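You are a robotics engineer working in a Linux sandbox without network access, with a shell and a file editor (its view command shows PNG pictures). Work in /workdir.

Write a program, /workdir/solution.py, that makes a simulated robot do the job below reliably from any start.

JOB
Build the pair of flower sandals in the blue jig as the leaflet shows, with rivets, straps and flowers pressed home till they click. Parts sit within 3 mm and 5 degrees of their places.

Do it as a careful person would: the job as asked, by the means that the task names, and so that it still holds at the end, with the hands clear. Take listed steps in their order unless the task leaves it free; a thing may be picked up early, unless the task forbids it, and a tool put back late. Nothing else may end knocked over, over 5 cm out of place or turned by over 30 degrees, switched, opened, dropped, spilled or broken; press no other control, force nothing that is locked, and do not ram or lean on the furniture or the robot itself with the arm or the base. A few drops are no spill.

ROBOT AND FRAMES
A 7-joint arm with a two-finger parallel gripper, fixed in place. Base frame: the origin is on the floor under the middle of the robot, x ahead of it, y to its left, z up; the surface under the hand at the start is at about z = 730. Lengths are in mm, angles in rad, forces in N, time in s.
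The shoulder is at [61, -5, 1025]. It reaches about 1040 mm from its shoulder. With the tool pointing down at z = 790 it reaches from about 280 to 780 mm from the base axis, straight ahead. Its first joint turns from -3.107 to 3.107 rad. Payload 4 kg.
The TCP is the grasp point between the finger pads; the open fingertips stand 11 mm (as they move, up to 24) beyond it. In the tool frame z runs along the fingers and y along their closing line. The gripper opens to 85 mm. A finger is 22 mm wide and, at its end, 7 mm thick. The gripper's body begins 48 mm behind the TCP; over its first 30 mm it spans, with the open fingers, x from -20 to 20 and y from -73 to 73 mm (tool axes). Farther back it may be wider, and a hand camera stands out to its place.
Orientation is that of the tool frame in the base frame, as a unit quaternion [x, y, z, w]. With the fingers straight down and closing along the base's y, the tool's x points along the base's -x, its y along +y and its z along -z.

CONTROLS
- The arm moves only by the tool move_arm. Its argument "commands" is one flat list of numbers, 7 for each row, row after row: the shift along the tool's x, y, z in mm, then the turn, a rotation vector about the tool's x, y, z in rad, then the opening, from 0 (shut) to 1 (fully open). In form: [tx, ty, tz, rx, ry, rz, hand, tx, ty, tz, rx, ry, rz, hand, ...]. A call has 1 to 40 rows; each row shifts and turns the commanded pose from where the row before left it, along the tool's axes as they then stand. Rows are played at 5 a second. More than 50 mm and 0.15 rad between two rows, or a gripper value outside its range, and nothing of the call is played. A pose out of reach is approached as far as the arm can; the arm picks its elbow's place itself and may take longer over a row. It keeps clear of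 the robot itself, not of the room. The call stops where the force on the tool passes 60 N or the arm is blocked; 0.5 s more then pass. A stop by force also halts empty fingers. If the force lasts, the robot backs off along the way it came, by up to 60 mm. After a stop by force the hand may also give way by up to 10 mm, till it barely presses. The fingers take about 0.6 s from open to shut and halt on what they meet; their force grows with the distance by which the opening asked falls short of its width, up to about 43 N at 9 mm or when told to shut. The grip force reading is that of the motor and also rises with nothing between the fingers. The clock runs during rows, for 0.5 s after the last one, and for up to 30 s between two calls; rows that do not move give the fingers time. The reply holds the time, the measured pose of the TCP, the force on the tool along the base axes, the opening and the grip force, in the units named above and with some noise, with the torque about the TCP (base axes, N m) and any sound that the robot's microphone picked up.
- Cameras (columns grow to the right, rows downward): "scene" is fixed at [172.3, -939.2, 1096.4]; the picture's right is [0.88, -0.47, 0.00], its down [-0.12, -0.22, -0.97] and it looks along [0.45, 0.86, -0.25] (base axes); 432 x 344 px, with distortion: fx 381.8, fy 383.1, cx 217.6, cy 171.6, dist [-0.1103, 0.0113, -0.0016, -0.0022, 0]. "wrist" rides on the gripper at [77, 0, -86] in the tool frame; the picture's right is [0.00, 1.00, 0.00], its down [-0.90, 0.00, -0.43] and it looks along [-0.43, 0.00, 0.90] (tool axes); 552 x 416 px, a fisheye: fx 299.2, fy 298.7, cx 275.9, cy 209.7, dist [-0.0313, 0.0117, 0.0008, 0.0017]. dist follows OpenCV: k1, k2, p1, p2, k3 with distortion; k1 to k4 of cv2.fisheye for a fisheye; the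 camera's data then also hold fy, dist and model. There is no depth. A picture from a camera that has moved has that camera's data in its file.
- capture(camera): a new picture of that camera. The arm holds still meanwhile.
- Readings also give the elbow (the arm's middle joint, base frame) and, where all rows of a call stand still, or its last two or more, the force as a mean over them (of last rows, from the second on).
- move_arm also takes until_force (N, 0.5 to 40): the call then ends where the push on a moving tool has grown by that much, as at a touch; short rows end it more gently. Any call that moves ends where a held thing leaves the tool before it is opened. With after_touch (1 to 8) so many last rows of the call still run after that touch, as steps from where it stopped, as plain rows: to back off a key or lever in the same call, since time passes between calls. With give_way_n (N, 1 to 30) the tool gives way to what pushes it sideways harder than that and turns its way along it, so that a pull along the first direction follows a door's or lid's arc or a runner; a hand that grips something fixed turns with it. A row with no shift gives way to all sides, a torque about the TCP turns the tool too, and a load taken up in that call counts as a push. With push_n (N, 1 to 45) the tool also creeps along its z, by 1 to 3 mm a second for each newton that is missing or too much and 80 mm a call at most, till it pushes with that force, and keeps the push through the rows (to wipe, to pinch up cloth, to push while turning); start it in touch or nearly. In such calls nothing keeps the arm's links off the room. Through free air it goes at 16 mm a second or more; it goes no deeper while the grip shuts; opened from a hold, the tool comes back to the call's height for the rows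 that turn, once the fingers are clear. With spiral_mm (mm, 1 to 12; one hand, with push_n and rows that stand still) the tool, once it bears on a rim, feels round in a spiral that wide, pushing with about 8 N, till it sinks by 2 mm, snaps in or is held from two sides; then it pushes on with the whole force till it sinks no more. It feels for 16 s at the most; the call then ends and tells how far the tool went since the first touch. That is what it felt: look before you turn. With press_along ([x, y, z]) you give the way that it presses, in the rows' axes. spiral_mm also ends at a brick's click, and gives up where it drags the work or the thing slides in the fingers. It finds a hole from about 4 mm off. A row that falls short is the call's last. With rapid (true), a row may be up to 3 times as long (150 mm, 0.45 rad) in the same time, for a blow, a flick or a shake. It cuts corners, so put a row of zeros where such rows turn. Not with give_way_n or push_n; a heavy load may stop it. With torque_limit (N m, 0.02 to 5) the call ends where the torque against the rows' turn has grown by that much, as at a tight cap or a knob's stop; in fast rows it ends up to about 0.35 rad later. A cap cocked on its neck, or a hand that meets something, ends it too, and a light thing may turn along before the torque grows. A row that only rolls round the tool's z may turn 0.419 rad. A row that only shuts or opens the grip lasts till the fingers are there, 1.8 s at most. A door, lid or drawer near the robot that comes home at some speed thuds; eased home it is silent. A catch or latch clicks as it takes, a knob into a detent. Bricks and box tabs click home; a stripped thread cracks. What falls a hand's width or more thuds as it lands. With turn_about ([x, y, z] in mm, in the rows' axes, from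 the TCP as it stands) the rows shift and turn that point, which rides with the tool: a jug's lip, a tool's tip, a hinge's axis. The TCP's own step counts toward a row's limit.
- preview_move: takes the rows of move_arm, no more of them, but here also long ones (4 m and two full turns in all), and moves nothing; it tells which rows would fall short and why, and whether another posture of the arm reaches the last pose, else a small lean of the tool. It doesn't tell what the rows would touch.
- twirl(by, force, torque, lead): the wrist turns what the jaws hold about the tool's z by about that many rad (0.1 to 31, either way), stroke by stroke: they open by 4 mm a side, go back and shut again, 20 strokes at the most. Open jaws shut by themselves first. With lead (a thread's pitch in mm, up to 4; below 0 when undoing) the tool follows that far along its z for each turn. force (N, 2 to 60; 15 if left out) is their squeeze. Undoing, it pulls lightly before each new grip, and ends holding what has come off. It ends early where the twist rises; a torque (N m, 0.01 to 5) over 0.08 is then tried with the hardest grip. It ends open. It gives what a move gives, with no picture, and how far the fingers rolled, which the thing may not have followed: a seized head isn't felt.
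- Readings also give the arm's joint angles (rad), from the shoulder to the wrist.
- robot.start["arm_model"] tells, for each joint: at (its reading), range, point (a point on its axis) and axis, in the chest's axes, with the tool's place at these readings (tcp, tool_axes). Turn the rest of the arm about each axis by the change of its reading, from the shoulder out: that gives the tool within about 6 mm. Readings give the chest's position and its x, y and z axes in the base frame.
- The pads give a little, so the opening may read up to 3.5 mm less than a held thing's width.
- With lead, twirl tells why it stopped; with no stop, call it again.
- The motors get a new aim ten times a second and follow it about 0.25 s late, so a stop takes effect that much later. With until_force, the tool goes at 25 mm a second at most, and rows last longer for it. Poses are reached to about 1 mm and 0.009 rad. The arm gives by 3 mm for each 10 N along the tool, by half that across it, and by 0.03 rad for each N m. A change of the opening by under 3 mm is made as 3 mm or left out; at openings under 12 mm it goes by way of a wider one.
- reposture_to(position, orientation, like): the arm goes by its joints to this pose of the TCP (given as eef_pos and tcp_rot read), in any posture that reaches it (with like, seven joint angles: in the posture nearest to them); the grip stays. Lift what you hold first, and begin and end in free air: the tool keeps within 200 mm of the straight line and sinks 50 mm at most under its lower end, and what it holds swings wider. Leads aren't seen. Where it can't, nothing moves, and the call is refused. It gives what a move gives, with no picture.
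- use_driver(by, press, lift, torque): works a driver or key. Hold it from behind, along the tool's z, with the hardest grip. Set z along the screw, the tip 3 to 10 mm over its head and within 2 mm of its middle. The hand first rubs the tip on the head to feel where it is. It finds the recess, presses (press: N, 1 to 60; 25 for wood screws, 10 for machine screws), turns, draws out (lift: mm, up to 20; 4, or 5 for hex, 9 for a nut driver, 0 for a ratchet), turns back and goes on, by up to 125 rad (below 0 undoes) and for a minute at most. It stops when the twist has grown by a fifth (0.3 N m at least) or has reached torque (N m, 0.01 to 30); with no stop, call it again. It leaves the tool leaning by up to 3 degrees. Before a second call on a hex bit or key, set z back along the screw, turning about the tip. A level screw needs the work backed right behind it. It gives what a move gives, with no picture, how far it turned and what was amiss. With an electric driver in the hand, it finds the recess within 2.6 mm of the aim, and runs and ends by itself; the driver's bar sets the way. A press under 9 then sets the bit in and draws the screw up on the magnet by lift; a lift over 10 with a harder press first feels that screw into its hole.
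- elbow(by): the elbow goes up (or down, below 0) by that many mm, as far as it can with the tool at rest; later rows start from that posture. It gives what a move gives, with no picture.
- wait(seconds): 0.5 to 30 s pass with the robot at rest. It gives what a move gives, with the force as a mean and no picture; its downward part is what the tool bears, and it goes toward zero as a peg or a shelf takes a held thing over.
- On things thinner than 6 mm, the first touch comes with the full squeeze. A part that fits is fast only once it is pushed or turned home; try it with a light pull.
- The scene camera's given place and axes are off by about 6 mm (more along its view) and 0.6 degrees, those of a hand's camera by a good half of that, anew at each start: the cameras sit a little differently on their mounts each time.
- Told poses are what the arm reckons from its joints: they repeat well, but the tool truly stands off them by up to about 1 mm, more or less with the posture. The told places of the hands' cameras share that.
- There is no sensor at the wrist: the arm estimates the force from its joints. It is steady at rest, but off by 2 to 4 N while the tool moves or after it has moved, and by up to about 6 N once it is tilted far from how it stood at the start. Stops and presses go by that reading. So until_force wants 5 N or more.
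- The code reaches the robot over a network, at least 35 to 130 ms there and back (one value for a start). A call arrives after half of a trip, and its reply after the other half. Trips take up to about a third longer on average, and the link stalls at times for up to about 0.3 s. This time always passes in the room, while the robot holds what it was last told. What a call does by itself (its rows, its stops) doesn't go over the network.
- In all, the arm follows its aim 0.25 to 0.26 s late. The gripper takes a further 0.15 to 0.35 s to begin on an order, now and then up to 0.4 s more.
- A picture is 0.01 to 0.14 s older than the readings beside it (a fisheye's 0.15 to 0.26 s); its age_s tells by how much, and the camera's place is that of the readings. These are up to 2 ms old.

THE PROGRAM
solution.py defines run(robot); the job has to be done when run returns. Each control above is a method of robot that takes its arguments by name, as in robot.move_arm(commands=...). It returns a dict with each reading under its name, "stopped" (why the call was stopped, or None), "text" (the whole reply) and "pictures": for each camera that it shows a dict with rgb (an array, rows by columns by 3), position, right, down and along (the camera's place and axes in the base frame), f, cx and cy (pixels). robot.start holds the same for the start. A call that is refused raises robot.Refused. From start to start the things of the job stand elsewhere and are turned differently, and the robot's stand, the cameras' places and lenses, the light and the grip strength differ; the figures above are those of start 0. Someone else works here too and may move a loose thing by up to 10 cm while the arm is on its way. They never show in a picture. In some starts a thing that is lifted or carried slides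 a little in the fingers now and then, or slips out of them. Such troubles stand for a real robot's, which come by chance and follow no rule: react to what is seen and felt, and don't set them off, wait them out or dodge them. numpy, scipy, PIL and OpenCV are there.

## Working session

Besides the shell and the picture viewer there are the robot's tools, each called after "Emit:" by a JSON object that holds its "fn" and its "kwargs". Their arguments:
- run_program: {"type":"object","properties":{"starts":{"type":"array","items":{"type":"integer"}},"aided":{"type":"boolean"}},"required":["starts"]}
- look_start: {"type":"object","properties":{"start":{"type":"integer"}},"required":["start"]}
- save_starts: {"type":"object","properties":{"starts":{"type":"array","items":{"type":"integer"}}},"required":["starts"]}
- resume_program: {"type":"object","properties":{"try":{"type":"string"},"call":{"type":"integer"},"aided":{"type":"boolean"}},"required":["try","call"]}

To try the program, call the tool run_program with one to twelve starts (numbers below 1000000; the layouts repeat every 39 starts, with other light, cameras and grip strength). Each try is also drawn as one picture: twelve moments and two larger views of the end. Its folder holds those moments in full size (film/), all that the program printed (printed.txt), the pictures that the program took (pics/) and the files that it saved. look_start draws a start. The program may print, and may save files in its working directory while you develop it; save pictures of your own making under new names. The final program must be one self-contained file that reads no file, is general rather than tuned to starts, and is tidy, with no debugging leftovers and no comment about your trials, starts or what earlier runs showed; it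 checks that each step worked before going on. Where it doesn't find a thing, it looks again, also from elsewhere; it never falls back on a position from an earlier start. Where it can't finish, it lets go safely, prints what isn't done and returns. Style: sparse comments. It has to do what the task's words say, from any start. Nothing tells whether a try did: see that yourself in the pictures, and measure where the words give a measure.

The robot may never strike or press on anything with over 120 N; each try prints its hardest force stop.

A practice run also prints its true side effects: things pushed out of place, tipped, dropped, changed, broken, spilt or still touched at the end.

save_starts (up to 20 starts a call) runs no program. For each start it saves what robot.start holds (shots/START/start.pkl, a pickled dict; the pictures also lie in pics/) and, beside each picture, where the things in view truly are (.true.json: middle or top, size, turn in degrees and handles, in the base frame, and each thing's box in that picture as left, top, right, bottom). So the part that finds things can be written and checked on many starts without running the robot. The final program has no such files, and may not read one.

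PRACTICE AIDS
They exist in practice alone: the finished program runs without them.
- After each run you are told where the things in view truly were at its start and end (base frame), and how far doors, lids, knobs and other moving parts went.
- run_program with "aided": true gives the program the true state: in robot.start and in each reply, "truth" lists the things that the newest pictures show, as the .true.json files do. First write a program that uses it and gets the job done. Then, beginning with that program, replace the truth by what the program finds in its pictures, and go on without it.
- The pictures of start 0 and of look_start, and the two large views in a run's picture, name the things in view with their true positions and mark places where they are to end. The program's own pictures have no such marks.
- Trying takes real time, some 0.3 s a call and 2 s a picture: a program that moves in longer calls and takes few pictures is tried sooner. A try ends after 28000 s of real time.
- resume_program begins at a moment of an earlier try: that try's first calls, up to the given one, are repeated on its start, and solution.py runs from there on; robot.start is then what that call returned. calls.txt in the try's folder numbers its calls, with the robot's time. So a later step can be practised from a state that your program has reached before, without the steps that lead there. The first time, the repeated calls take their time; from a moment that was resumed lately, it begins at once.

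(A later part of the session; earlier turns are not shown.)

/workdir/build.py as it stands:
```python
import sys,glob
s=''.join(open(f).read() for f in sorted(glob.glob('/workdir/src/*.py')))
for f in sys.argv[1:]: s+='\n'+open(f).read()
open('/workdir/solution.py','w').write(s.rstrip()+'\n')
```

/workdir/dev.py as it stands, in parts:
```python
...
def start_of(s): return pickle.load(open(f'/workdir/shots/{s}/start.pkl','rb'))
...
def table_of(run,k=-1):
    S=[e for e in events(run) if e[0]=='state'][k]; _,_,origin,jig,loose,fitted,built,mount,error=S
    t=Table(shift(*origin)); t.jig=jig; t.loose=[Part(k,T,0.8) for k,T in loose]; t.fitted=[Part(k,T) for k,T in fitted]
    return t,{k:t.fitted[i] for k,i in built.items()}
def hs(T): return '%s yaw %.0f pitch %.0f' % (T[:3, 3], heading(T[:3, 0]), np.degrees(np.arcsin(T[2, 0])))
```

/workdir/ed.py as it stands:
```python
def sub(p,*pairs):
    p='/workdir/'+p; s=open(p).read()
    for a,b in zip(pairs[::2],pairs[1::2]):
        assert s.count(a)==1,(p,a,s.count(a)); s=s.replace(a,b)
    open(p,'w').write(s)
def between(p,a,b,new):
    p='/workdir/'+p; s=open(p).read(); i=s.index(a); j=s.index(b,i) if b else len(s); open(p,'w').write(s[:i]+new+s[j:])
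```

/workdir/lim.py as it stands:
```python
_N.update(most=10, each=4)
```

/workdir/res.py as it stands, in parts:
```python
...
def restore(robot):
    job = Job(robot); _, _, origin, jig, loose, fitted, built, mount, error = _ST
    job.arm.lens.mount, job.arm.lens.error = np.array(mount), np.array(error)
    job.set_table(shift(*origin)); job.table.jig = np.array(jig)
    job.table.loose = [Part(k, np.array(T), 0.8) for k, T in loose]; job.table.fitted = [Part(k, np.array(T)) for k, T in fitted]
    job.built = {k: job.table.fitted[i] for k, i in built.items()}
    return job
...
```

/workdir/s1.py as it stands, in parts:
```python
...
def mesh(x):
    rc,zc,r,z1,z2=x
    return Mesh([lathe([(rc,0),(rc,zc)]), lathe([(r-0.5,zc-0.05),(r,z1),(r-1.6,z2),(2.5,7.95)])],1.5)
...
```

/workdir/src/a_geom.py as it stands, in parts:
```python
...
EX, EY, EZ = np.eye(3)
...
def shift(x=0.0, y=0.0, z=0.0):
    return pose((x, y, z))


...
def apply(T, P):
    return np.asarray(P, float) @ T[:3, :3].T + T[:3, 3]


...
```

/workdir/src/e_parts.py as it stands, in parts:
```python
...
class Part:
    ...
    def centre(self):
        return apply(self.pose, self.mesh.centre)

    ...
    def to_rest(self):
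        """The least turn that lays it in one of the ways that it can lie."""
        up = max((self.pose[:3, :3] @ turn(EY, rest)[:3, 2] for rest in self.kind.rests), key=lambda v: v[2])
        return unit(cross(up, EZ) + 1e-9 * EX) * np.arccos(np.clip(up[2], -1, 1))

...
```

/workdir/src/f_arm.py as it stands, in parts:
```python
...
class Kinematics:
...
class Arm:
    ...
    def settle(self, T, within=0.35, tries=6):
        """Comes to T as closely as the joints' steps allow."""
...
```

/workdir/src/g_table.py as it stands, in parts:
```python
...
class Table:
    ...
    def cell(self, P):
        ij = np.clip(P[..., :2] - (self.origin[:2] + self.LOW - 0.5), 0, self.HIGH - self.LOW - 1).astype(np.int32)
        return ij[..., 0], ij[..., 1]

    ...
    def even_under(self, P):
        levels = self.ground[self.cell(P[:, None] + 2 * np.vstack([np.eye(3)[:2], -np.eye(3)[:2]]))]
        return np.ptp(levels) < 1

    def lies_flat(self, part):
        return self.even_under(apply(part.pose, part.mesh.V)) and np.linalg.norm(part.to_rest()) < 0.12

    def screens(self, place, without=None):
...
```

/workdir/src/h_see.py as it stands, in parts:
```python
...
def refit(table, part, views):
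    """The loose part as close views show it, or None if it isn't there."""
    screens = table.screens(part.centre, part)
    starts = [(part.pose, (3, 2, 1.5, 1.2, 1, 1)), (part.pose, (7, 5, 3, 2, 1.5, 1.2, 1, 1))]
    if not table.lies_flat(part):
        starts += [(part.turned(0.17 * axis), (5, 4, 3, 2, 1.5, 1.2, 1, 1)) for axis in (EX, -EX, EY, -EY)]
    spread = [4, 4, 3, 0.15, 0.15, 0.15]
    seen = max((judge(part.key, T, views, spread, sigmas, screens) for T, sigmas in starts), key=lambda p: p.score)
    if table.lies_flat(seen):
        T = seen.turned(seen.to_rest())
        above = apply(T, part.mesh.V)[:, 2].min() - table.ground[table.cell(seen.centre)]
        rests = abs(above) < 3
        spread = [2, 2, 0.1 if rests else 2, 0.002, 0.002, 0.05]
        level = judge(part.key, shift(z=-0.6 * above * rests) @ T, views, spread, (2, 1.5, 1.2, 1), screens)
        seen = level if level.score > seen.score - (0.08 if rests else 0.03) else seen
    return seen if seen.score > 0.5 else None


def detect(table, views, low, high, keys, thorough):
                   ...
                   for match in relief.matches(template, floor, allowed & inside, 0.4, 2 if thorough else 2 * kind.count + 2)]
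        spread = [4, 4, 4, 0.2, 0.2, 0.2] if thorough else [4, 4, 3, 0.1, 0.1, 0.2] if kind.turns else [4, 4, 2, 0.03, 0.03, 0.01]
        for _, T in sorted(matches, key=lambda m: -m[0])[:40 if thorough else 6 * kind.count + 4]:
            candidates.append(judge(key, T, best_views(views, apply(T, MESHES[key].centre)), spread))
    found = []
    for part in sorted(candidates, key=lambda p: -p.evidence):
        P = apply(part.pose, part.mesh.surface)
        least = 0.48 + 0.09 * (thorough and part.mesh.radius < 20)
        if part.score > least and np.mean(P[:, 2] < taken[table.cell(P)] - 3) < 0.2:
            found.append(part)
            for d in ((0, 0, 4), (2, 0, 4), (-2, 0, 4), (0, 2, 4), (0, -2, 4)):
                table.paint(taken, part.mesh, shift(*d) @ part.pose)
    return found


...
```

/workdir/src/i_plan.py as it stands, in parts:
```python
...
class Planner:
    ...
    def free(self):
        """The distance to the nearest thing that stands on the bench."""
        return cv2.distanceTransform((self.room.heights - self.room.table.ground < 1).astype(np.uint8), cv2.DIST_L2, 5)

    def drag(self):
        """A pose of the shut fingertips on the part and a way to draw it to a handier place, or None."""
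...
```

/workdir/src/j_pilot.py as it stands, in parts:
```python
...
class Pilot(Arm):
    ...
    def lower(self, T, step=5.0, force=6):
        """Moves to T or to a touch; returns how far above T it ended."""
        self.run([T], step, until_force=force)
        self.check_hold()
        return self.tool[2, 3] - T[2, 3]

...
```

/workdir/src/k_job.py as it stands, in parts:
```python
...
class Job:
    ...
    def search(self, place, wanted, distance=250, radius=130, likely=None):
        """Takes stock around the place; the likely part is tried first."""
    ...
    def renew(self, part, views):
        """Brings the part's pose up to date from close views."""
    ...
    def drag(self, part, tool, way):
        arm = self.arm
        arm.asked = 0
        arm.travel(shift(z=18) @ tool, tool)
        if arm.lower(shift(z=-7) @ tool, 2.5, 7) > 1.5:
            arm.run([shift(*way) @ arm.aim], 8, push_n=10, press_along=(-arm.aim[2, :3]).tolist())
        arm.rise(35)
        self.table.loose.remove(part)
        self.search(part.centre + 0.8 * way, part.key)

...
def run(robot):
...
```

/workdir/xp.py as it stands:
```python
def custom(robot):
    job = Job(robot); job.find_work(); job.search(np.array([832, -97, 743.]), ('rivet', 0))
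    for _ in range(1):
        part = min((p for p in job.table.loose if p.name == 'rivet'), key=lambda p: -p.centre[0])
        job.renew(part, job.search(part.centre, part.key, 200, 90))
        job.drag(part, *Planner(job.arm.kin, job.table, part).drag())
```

Emit:
{"fn": "run_program", "kwargs": {"starts": [18,57], "aided": true}}

```text
start 18: the program ran to its end; ended at 66 s after 42 calls; force stops 0; side effects: none; picture: runs/027_start18/film.png
truly, at the start (base frame, mm): left outsole middle [735.0, 225.0, 755.0], turned -90.0 degrees; left midsole middle [735.0, 325.0, 743.0], turned -90.0 degrees; left footbed middle [716.0, 442.0, 743.0], turned -33.0 degrees; heel cushion middle [520.0, 110.0, 749.0], turned -90.0 degrees; right outsole middle [735.0, -115.0, 755.0], turned -90.0 degrees; right midsole middle [735.0, -215.0, 743.0], turned -90.0 degrees; right footbed middle [570.0, -393.0, 742.0], turned 89.0 degrees; heel cushion middle [520.0, 0.0, 749.0], turned -90.0 degrees; sole rivet middle [557.0, 49.0, 743.0], turned -142.0 degrees; sole rivet middle [643.0, 253.0, 743.0], turned -153.0 degrees; toe strap middle [542.0, 179.0, 748.0], turned 5.0 degrees; flower button middle [537.0, 311.0, 745.0], turned -115.0 degrees; instep strap middle [605.0, 325.0, 762.0], turned -90.0 degrees; heel strap middle [538.0, 358.0, 747.0], turned -9.0 degrees; sole rivet middle [832.0, -97.0, 743.0], turned -16.0 degrees; sole rivet middle [599.0, 207.0, 743.0], turned 34.0 degrees
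truly, at the end (base frame, mm): left outsole middle [735.0, 225.0, 755.0], turned -90.0 degrees; left midsole middle [735.0, 325.0, 743.0], turned -90.0 degrees; left footbed middle [716.0, 442.0, 743.0], turned -33.0 degrees; heel cushion middle [520.0, 110.0, 749.0], turned -90.0 degrees; right outsole middle [735.0, -115.0, 755.0], turned -90.0 degrees; right midsole middle [735.0, -215.0, 743.0], turned -90.0 degrees; right footbed middle [570.0, -393.0, 742.0], turned 89.0 degrees; heel cushion middle [520.0, 0.0, 749.0], turned -90.0 degrees; sole rivet middle [557.0, 49.0, 743.0], turned -142.0 degrees; sole rivet middle [643.0, 253.0, 743.0], turned -153.0 degrees; toe strap middle [542.0, 179.0, 748.0], turned 5.0 degrees; flower button middle [537.0, 311.0, 745.0], turned -116.0 degrees; instep strap middle [605.0, 325.0, 762.0], turned -90.0 degrees; heel strap middle [538.0, 358.0, 747.0], turned -9.0 degrees; sole rivet middle [832.0, -97.0, 743.0], turned -17.0 degrees; sole rivet middle [599.0, 207.0, 743.0], turned 34.0 degrees
raceback (most recent call last):
  File "solution.py", line 2000, in run
    try: (globals().get('custom') or _run)(r)
         ~~~~~~~~~~~~~~~~~~~~~~~~~~~~~~~~~^^^
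  File "solution.py", line 2023, in custom
    job.drag(part, *Planner(job.arm.kin, job.table, part).drag())
    ~~~~~~~~^^^^^^^^^^^^^^^^^^^^^^^^^^^^^^^^^^^^^^^^^^^^^^^^^^^^^
TypeError: Value after * must be an iterable, not NoneType

fitted 0 t 66 wall 55 []

start 57: the program ran to its end; ended at 67 s after 42 calls; force stops 0; side effects: none; picture: runs/027_start57/film.png
truly, at the start (base frame, mm): left outsole middle [735.0, 225.0, 755.0], turned -90.0 degrees; left midsole middle [735.0, 325.0, 743.0], turned -90.0 degrees; left footbed middle [716.0, 442.0, 743.0], turned -33.0 degrees; heel cushion middle [520.0, 110.0, 749.0], turned -90.0 degrees; right outsole middle [735.0, -115.0, 755.0], turned -90.0 degrees; right midsole middle [735.0, -215.0, 743.0], turned -90.0 degrees; right footbed middle [570.0, -393.0, 742.0], turned 89.0 degrees; heel cushion middle [520.0, 0.0, 749.0], turned -90.0 degrees; sole rivet middle [557.0, 49.0, 743.0], turned -142.0 degrees; sole rivet middle [643.0, 253.0, 743.0], turned -153.0 degrees; toe strap middle [542.0, 179.0, 748.0], turned 5.0 degrees; flower button middle [537.0, 311.0, 745.0], turned -115.0 degrees; instep strap middle [605.0, 325.0, 762.0], turned -90.0 degrees; heel strap middle [538.0, 358.0, 747.0], turned -9.0 degrees; sole rivet middle [832.0, -97.0, 743.0], turned -16.0 degrees; sole rivet middle [599.0, 207.0, 743.0], turned 34.0 degrees
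truly, at the end (base frame, mm): left outsole middle [735.0, 225.0, 755.0], turned -90.0 degrees; left midsole middle [735.0, 325.0, 743.0], turned -90.0 degrees; left footbed middle [716.0, 442.0, 743.0], turned -33.0 degrees; heel cushion middle [520.0, 110.0, 749.0], turned -90.0 degrees; right outsole middle [735.0, -115.0, 755.0], turned -90.0 degrees; right midsole middle [735.0, -215.0, 743.0], turned -90.0 degrees; right footbed middle [570.0, -393.0, 742.0], turned 89.0 degrees; heel cushion middle [520.0, 0.0, 749.0], turned -90.0 degrees; sole rivet middle [557.0, 49.0, 743.0], turned -142.0 degrees; sole rivet middle [643.0, 253.0, 743.0], turned -153.0 degrees; toe strap middle [542.0, 179.0, 748.0], turned 5.0 degrees; flower button middle [537.0, 311.0, 745.0], turned -116.0 degrees; instep strap middle [605.0, 325.0, 762.0], turned -90.0 degrees; heel strap middle [538.0, 358.0, 747.0], turned -9.0 degrees; sole rivet middle [832.0, -97.0, 743.0], turned -17.0 degrees; sole rivet middle [599.0, 207.0, 743.0], turned 34.0 degrees
raceback (most recent call last):
  File "solution.py", line 2000, in run
    try: (globals().get('custom') or _run)(r)
         ~~~~~~~~~~~~~~~~~~~~~~~~~~~~~~~~~^^^
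  File "solution.py", line 2023, in custom
    job.drag(part, *Planner(job.arm.kin, job.table, part).drag())
    ~~~~~~~~^^^^^^^^^^^^^^^^^^^^^^^^^^^^^^^^^^^^^^^^^^^^^^^^^^^^^
TypeError: Value after * must be an iterable, not NoneType

fitted 0 t 66 wall 55 []
```

```bash
cd /workdir && for s in 18 57; do tail -5 runs/027_start$s/log.txt | cut -c1-200; grep -B2 -A1 push_n runs/027_start$s/moves.txt | sed 's/.press_along.*}//' | cut -c1-150; done
```

```text
  File "solution.py", line 2023, in custom
    job.drag(part, *Planner(job.arm.kin, job.table, part).drag())
    ~~~~~~~~^^^^^^^^^^^^^^^^^^^^^^^^^^^^^^^^^^^^^^^^^^^^^^^^^^^^^
TypeError: Value after * must be an iterable, not NoneType

  File "solution.py", line 2023, in custom
    job.drag(part, *Planner(job.arm.kin, job.table, part).drag())
    ~~~~~~~~^^^^^^^^^^^^^^^^^^^^^^^^^^^^^^^^^^^^^^^^^^^^^^^^^^^^^
TypeError: Value after * must be an iterable, not NoneType
```

```bash
cd /workdir && for s in 18 57; do grep -E "jig|stock|refit" runs/027_start$s/log.txt | cut -c1-250; done; cat > t17.py <<'E'
from dev import *
for s in (18,57):
    t,built=table_of(f'027_start{s}'); kin=Kinematics(start_of(18))
    part=max([p for p in t.loose if p.name=='rivet'],key=lambda p:p.centre[0]); P=Planner(kin,t,part); d=P.drag(); print(t.origin,part.centre,d and (hs(d[0]),d[1]))
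    Q=apply(part.pose,part.mesh.surface); print(P.free[t.cell(Q)].min(), [P.free[t.cell(Q-k*EX)].min() for k in (10,20,30)])
E
python3 t17.py
```

```text
  34 c21 jig [719.9  54.7 752.8] y-0.2 t0.0 lens [-4.7 -2.9  3.7]
  44 c30 stock v7 ('rivet', 0) gone [] new ["('rivet', 0) [832. -97. 743.] t1 0.82", "('midsole', -1) [ 735. -214.  742.] t1 0.88", "('outsole', -1) [ 736. -114.  755.] t1 0.84"] missing [('outsole', 1), ('midsole', 1), ('footbed', 1), ('footbed', -1
  58 c39 stock v10 ('rivet', 0) gone [] new ["('rivet', 0) [832. -98. 746.] t33 0.66"] missing [('outsole', 1), ('midsole', 1), ('footbed', 1), ('footbed', -1), ('cushion', 0), ('rivet', 0), ('heel strap', 0), ('instep strap', 0), ('toe strap', 0), (
  58 c39   refit v12 ('rivet', 0) 0.83 [831.4 -96.8 737.9] y-0.7 t9.3 moved [-0.6  0.2 -0.7] [ 6.4  5.4 -1. ] TRUE [0.3 0.3 1.1] yaw 0 tilt 0/9
  37 c21 jig [720.1  54.7 752. ] y-0.0 t0.0 lens [-3.   1.2  4.9]
  47 c30 stock v7 ('rivet', 0) gone [] new ["('rivet', 0) [832. -97. 743.] t1 0.79", "('midsole', -1) [ 735. -215.  740.] t1 0.84", "('outsole', -1) [ 736. -115.  755.] t1 0.80"] missing [('outsole', 1), ('midsole', 1), ('footbed', 1), ('footbed', -1
  59 c39 stock v10 ('rivet', 0) gone [] new ["('rivet', 0) [831. -98. 747.] t42 0.62"] missing [('outsole', 1), ('midsole', 1), ('footbed', 1), ('footbed', -1), ('cushion', 0), ('rivet', 0), ('heel strap', 0), ('instep strap', 0), ('toe strap', 0), (
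  59 c39   refit v12 ('rivet', 0) 0.79 [831.5 -97.4 737.6] y-1.9 t0.0 moved [-0.5  0.  -1. ] [ 0.   1.2 -1.9] TRUE [0.5 0.4 1.4] yaw 0 tilt 0/0
[719.91  54.72 752.79] [831.83 -97.97 746.21] ('[830.89 -94.55 778.19] yaw 0 pitch 25', array([-28.28,  28.28,   0.  ]))
0.0 [np.float32(0.0), np.float32(3.0), np.float32(0.0)]
[720.14  54.69 751.98] [831.49 -97.4  741.61] None
0.0 [np.float32(0.0), np.float32(3.0), np.float32(0.0)]
```

```bash
cd /workdir && python3 - <<'E'
from ed import *
sub('src/g_table.py',"""    def lies_flat(self, part):
        return self.even_under(apply(part.pose, part.mesh.V)) and np.linalg.norm(part.to_rest()) < 0.12
""","""    def lies_flat(self, part, within=0.12):
        return self.even_under(apply(part.pose, part.mesh.V)) and np.linalg.norm(part.to_rest()) < within
""")
sub('src/h_see.py',"    if table.lies_flat(seen):","    if table.lies_flat(seen, 0.25):",
"""        if part.score > least and np.mean(P[:, 2] < taken[table.cell(P)] - 3) < 0.2:
""","""        twin = any(p.key == part.key and np.linalg.norm(p.centre - part.centre) < 9 for p in table.loose + table.fitted + found)
        if part.score > least and not twin and np.mean(P[:, 2] < taken[table.cell(P)] - 3) < 0.2:
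""")
E
echo 'def custom(robot): go_on(robot, 1)' > xp.py; python3 build.py dbg.py res.py xp.py lim.py
```

```text
(no output)
```

Emit:
{"fn": "resume_program", "kwargs": {"try": "026_start18", "call": 326, "aided": true}}

```text
start 18: the program ran to its end; ended at 527 s after 89 calls; force stops 0; side effects: none; picture: runs/028_start18/film.png
truly, at the start (base frame, mm): left outsole middle [735.0, 225.0, 755.0], turned -90.0 degrees; left midsole middle [735.0, 325.0, 743.0], turned -90.0 degrees; left footbed middle [716.0, 442.0, 743.0], turned -33.0 degrees; heel cushion middle [520.0, 110.0, 749.0], turned -90.0 degrees; right outsole middle [735.0, -115.0, 755.0], turned -90.0 degrees; right midsole middle [735.0, -215.0, 743.0], turned -90.0 degrees; right footbed middle [570.0, -393.0, 742.0], turned 89.0 degrees; heel cushion middle [520.0, 0.0, 749.0], turned -90.0 degrees; sole rivet middle [557.0, 49.0, 743.0], turned -142.0 degrees; sole rivet middle [643.0, 253.0, 743.0], turned -153.0 degrees; toe strap middle [542.0, 179.0, 748.0], turned 5.0 degrees; flower button middle [537.0, 311.0, 745.0], turned -115.0 degrees; instep strap middle [605.0, 325.0, 762.0], turned -90.0 degrees; heel strap middle [538.0, 358.0, 747.0], turned -9.0 degrees; sole rivet middle [832.0, -97.0, 743.0], turned -16.0 degrees; sole rivet middle [599.0, 207.0, 743.0], turned 34.0 degrees
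truly, at the end (base frame, mm): left outsole middle [721.0, 102.0, 769.0], turned -90.0 degrees; left midsole middle [721.0, 102.0, 765.0], turned -90.0 degrees; left footbed middle [721.0, 102.0, 773.0], turned -90.0 degrees; heel cushion middle [681.0, 103.0, 779.0], turned -92.0 degrees; right outsole middle [721.0, 9.0, 769.0], turned -91.0 degrees; right midsole middle [722.0, 9.0, 765.0], turned -90.0 degrees; right footbed middle [722.0, 9.0, 773.0], turned -90.0 degrees; heel cushion middle [681.0, 9.0, 779.0], turned -120.0 degrees; sole rivet middle [681.0, 9.0, 785.0], turned 157.0 degrees; sole rivet middle [755.0, 102.0, 781.0], turned -158.0 degrees; toe strap middle [542.0, 179.0, 748.0], turned 5.0 degrees; flower button middle [537.0, 311.0, 745.0], turned -116.0 degrees; instep strap middle [605.0, 325.0, 762.0], turned -90.0 degrees; heel strap middle [538.0, 358.0, 747.0], turned -9.0 degrees; sole rivet middle [755.0, 8.0, 781.0], turned -166.0 degrees; sole rivet middle [681.0, 103.0, 785.0], turned 32.0 degrees
fitted 12 t 526 wall 665 []
```

```bash
cd /workdir && d=$(ls -d runs/028*); cut -c1-180 $d/log.txt | head -50; grep -B2 -A1 push_n $d/moves.txt | sed 's/.press_along.*}//' | cut -c1-150
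```

```text
 384 c0 == STEP right rivet q [ 0.1  1.2 -0.   0.5  0.   1.5 -0.1] wall 486
 394 c9 stock v1 ('rivet', 0) gone [] new [] missing [('instep strap', 0)]
 394 c9   refit v3 ('rivet', 0) 0.84 [831.5 -97.  739.3] y-0.8 t0.0 moved [-0.5  0.2  1. ] [-0.2  0.2 -0.8] TRUE [ 0.5  0.  -0.3] yaw 0 tilt 0/0
 394 c9  pick ('rivet', 0) rough [816.1 -97.  765.5] yaw -0 pitch 45 w14 g4 -> [556.4  62.4 765.2] yaw -30 pitch 45
 404 c15   refit v5 ('rivet', 0) 0.79 [832.1 -97.5 738.9] y-0.1 t0.0 moved [ 0.6 -0.5 -0.4] [-0.  -0.   0.7] TRUE [-0.1  0.5  0.1] yaw 0 tilt 0/0
 404 c15   REPLAN
 404 c15  DRAG ('rivet', 0) [816.1 -97.5 767.5] yaw 0 pitch 62 [-40.   0.   0.]
 411 c17   lower f7 left 6.9 STOP F[-0.8 -0.9  2.4] xy[ 2.4 -0.4] w0.0
 427 c29 stock v6 ('rivet', 0) gone [] new ["('rivet', 0) [827. -97. 743.] t2 0.84"] missing [('instep strap', 0)]
 427 c29  pick ('rivet', 0) stage [820.6 -97.4 766.3] yaw 180 pitch -15 w16 g8 -> [566.7  49.2 765.9] yaw -120 pitch -15
 446 c35   refit v10 ('rivet', 0) 0.83 [827.1 -96.1 739.1] y0.5 t0.0 moved [ 0.3  0.5 -0.2] [-1.7 -0.2  0.5] TRUE [-0.1 -0.9 -0.1] yaw 0 tilt 0/0
 446 c35   REPLAN
 446 c35  pick ('rivet', 0) stage [815.7 -96.2 765.1] yaw -179 pitch -45 w16 g8 -> [575.6  44.8 765. ] yaw -60 pitch -45
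 467 c42   refit v12 ('rivet', 0) 0.85 [827.2 -97.2 739.2] y0.6 t0.0 moved [ 0.  -1.1  0.2] [-0.  -0.   0.1] TRUE [-0.2  0.2 -0.2] yaw 0 tilt 0/0
 469 c44   lower f8 left 1.0  F[ 0.6 -2.   0.5] xy[0.6 0. ] w32.6
 470 c45   grip 15.5 of 15.9 f24 off [ 1.1 -0.   0.3] [0.1 0.2 0.2]
 480 c49   held v13 True 0.71 [0.  0.2 0. ] [-0.1 -0.5  0.5] TRUE [-0.   0.  -0.7] yaw 0 tilt 0/1
 483 c51   lower f8 left 8.5 STOP F[ 0.7 -1.2  4.5] xy[ 0.9 -0.2] w15.5
 486 c53  pick ('rivet', 0) final [570.8  54.5 763.4] yaw -90 pitch -0 w16 g8 -> [754.8   8.1 801.3] yaw -0 pitch 0
 492 c59   refit v15 ('rivet', 0) 0.84 [570.6  55.5 738.8] y118.6 t0.0 moved [-0.1  1.1 -0.2] [ 0.  -0.  -1.3] TRUE [ 0.4 -0.5  0.2] yaw 0 tilt 0/0
 495 c61   lower f6 left 0.2  F[ 0.6 -1.9  0.6] xy[-0.   0.2] w33.3
 496 c62   grip 15.9 of 15.9 f28 off [ 0.2 -0.   0.2] [-0.1  0.1  0.1]
 501 c66   held v16 True 0.71 [ 0.1  0.1 -0. ] [-0.  -0.4  0.1] TRUE [ 0.4 -0.1 -0. ] yaw 0 tilt 0/0
 501 c66   work v16 0.64/0.52 [-0.1  0.1 -0.4] [0.2 0.  0.1] 0.56/0.41 [-0.2  0.  -0. ] [ 0.  0. -0.]
 502 c67   settle [-0.1  0.2  0.5] [ 0.  -0.4  0.1]
 504 c68   lower f6 left 5.9 STOP F[ 0.7 -0.8  3.2] xy[-0.4  0. ] w15.9
 507 c72   work v17 0.69/0.54 [-0.1  0.2 -0.4] [ 0.1 -0.  -0. ] 0.70/0.53 [-0.1  0.4 -0.2] [ 0.  -0.  -0.2]
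 507 c72   seated True 0.83/1.00 [0.7 3.3 3.1 0. ] TRUE [ 0.2 -0.3 -1. ] yaw 0 tilt 0/3
 512 c77   settle [-0.1  0.1  0.3] [ 0.2 -0.   0. ]
 514 c78   lower f6 left 8.6 STOP F[ 0.6 -2.3  3.3] xy[0.3 0.3] w0.0
 517 c82       ! move_arm ['heard: snap']
 519 c83   pushed [-1.7 -1.9 25.1] height 0.5 then [-1.6  0.5  1.1] snaps 1 w 0.0 38.9
 520 c84   press 47 met True snaps 1
16 408.3 move_arm 6  [817.3 -98.1 785. ] yaw 1 pitch 62 F [ 0.6 -2.8  0.5] w 0.0 39.1 q [-0.23  1.09 -0.05  1.66  0.26 -0.69 -0.06] 
17 411.1 move_arm 10 {'until_force': 7} [818.5 -97.9 767.4] yaw 0 pitch 63 F [-0.8 -0.9  2.4] w 0.0 39.2 q [-0.23  1.13 -0.04  1.64  0.26 -0.72 -0.05]
18 412.6 move_arm 5 {'push_n': 10,  [779.6 -97.9 759.3] yaw 1 pitch 63 F [ 2.3 -3.2  3.4] w 0.0 39.7 q [-0.24  1.13 -0.04  1.77  0.25 -0.85 -0.03] 
19 413.7 move_arm 2  [778.2 -97.8 791.6] yaw 1 pitch 62 F [-2.1 -2.8  1.8] w 0.0 39.1 q [-0.25  1.04 -0.04  1.8   0.26 -0.78 -0.04] 
```

```bash
cd /workdir && python3 - <<'E'
from ed import *
sub('src/k_job.py',"""        if arm.lower(shift(z=-7) @ tool, 2.5, 7) > 1.5:
            arm.run([shift(*way) @ arm.aim], 8, push_n=10, press_along=(-arm.aim[2, :3]).tolist())
""","""        arm.settle(shift(z=12) @ tool, 0.6, 2)
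        if arm.lower(shift(z=-19) @ arm.aim, 2.5, 7) > 1.5:
            arm.run([arm.aim] * 3 + [shift(*way) @ arm.aim], 6, push_n=10, press_along=(-arm.aim[2, :3]).tolist())
""")
E
cat > xp.py <<'E'
def custom(robot):
    job = restore(robot)
    part = min((p for p in job.table.loose if p.name == 'rivet'), key=lambda p: -p.centre[0])
    job.renew(part, job.search(part.centre, part.key, 200, 90))
    job.drag(part, *Planner(job.arm.kin, job.table, part).drag())
E
python3 build.py dbg.py res.py xp.py lim.py
```

```text
(no output)
```

Emit:
{"fn": "resume_program", "kwargs": {"try": "026_start18", "call": 326, "aided": true}}

```text
start 18: the program ran to its end; ended at 424 s after 28 calls; force stops 0; side effects: none; picture: runs/029_start18/film.png
truly, at the start (base frame, mm): left outsole middle [735.0, 225.0, 755.0], turned -90.0 degrees; left midsole middle [735.0, 325.0, 743.0], turned -90.0 degrees; left footbed middle [716.0, 442.0, 743.0], turned -33.0 degrees; heel cushion middle [520.0, 110.0, 749.0], turned -90.0 degrees; right outsole middle [735.0, -115.0, 755.0], turned -90.0 degrees; right midsole middle [735.0, -215.0, 743.0], turned -90.0 degrees; right footbed middle [570.0, -393.0, 742.0], turned 89.0 degrees; heel cushion middle [520.0, 0.0, 749.0], turned -90.0 degrees; sole rivet middle [557.0, 49.0, 743.0], turned -142.0 degrees; sole rivet middle [643.0, 253.0, 743.0], turned -153.0 degrees; toe strap middle [542.0, 179.0, 748.0], turned 5.0 degrees; flower button middle [537.0, 311.0, 745.0], turned -115.0 degrees; instep strap middle [605.0, 325.0, 762.0], turned -90.0 degrees; heel strap middle [538.0, 358.0, 747.0], turned -9.0 degrees; sole rivet middle [832.0, -97.0, 743.0], turned -16.0 degrees; sole rivet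 middle [599.0, 207.0, 743.0], turned 34.0 degrees
truly, at the end (base frame, mm): left outsole middle [721.0, 102.0, 769.0], turned -90.0 degrees; left midsole middle [721.0, 102.0, 765.0], turned -90.0 degrees; left footbed middle [721.0, 102.0, 773.0], turned -90.0 degrees; heel cushion middle [681.0, 103.0, 779.0], turned -92.0 degrees; right outsole middle [721.0, 8.0, 769.0], turned -90.0 degrees; right midsole middle [722.0, 9.0, 765.0], turned -90.0 degrees; right footbed middle [722.0, 9.0, 773.0], turned -90.0 degrees; heel cushion middle [681.0, 9.0, 779.0], turned -119.0 degrees; sole rivet middle [681.0, 8.0, 785.0], turned 157.0 degrees; sole rivet middle [755.0, 102.0, 781.0], turned -158.0 degrees; toe strap middle [542.0, 179.0, 748.0], turned 5.0 degrees; flower button middle [537.0, 311.0, 745.0], turned -116.0 degrees; instep strap middle [605.0, 325.0, 762.0], turned -90.0 degrees; heel strap middle [538.0, 358.0, 747.0], turned -9.0 degrees; sole rivet middle [829.0, -97.0, 743.0], turned -17.0 degrees; sole rivet middle [681.0, 103.0, 785.0], turned 32.0 degrees
fitted 11 t 424 wall 50 []
```

```bash
cd /workdir && d=$(ls -d runs/029*); cut -c1-180 $d/log.txt | head -50; grep -B2 -A1 push_n $d/moves.txt | sed 's/.press_along.*}//' | cut -c1-150
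```

```text
 393 c9 stock v1 ('rivet', 0) gone [] new [] missing [('instep strap', 0)]
 393 c9   refit v3 ('rivet', 0) 0.83 [831.5 -97.  739.4] y0.9 t0.0 moved [-0.5  0.2  1.2] [-0.2  0.2  0.9] TRUE [ 0.5  0.  -0.4] yaw 0 tilt 0/0
 393 c9  DRAG ('rivet', 0) [815.5 -97.  768.1] yaw 0 pitch 62 [-40.   0.   0.]
 401 c12   settle [-0.3  0.  -0.4] [-0.2  0.2 -0.1]
 403 c13   lower f7 left 6.1  F[-3.6 -2.1  6.9] xy[0.4 0. ] w0.0
 420 c25 stock v4 ('rivet', 0) gone [] new ["('rivet', 0) [829. -97. 743.] t1 0.87"] missing [('instep strap', 0)]
12 400.9 move_arm 1  [815.2 -97.  779.7] yaw 0 pitch 62 F [-1.2 -2.5  1.7] w 0.0 35.5 q [-0.34  1.12 -0.23  1.66  0.18 -0.66  0.16] 
13 403.0 move_arm 8 {'until_force': 7} [815.9 -97.  767.2] yaw -0 pitch 62 F [-3.6 -2.1  6.9] w 0.0 38.5 q [-0.35  1.15 -0.23  1.64  0.19 -0.69  0.16]
14 405.6 move_arm 10 {'push_n': 10,  [780.3 -96.6 759. ] yaw 0 pitch 63 F [ 3.1 -3.1  7.5] w 0.0 39.6 q [-0.37  1.15 -0.22  1.77  0.2  -0.82  0.17] 
15 406.8 move_arm 2  [775.6 -96.9 786.6] yaw -0 pitch 62 F [-0.7 -1.8  2.7] w 0.0 35.1 q [-0.37  1.07 -0.23  1.8   0.19 -0.76  0.16] 
```

```bash
cd /workdir; python3 build.py dbg.py && python3 -m py_compile solution.py; free -m | head -2
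```

```text
               total        used        free      shared  buff/cache   available
Mem:            3984         334        3571          13         301        3649
```

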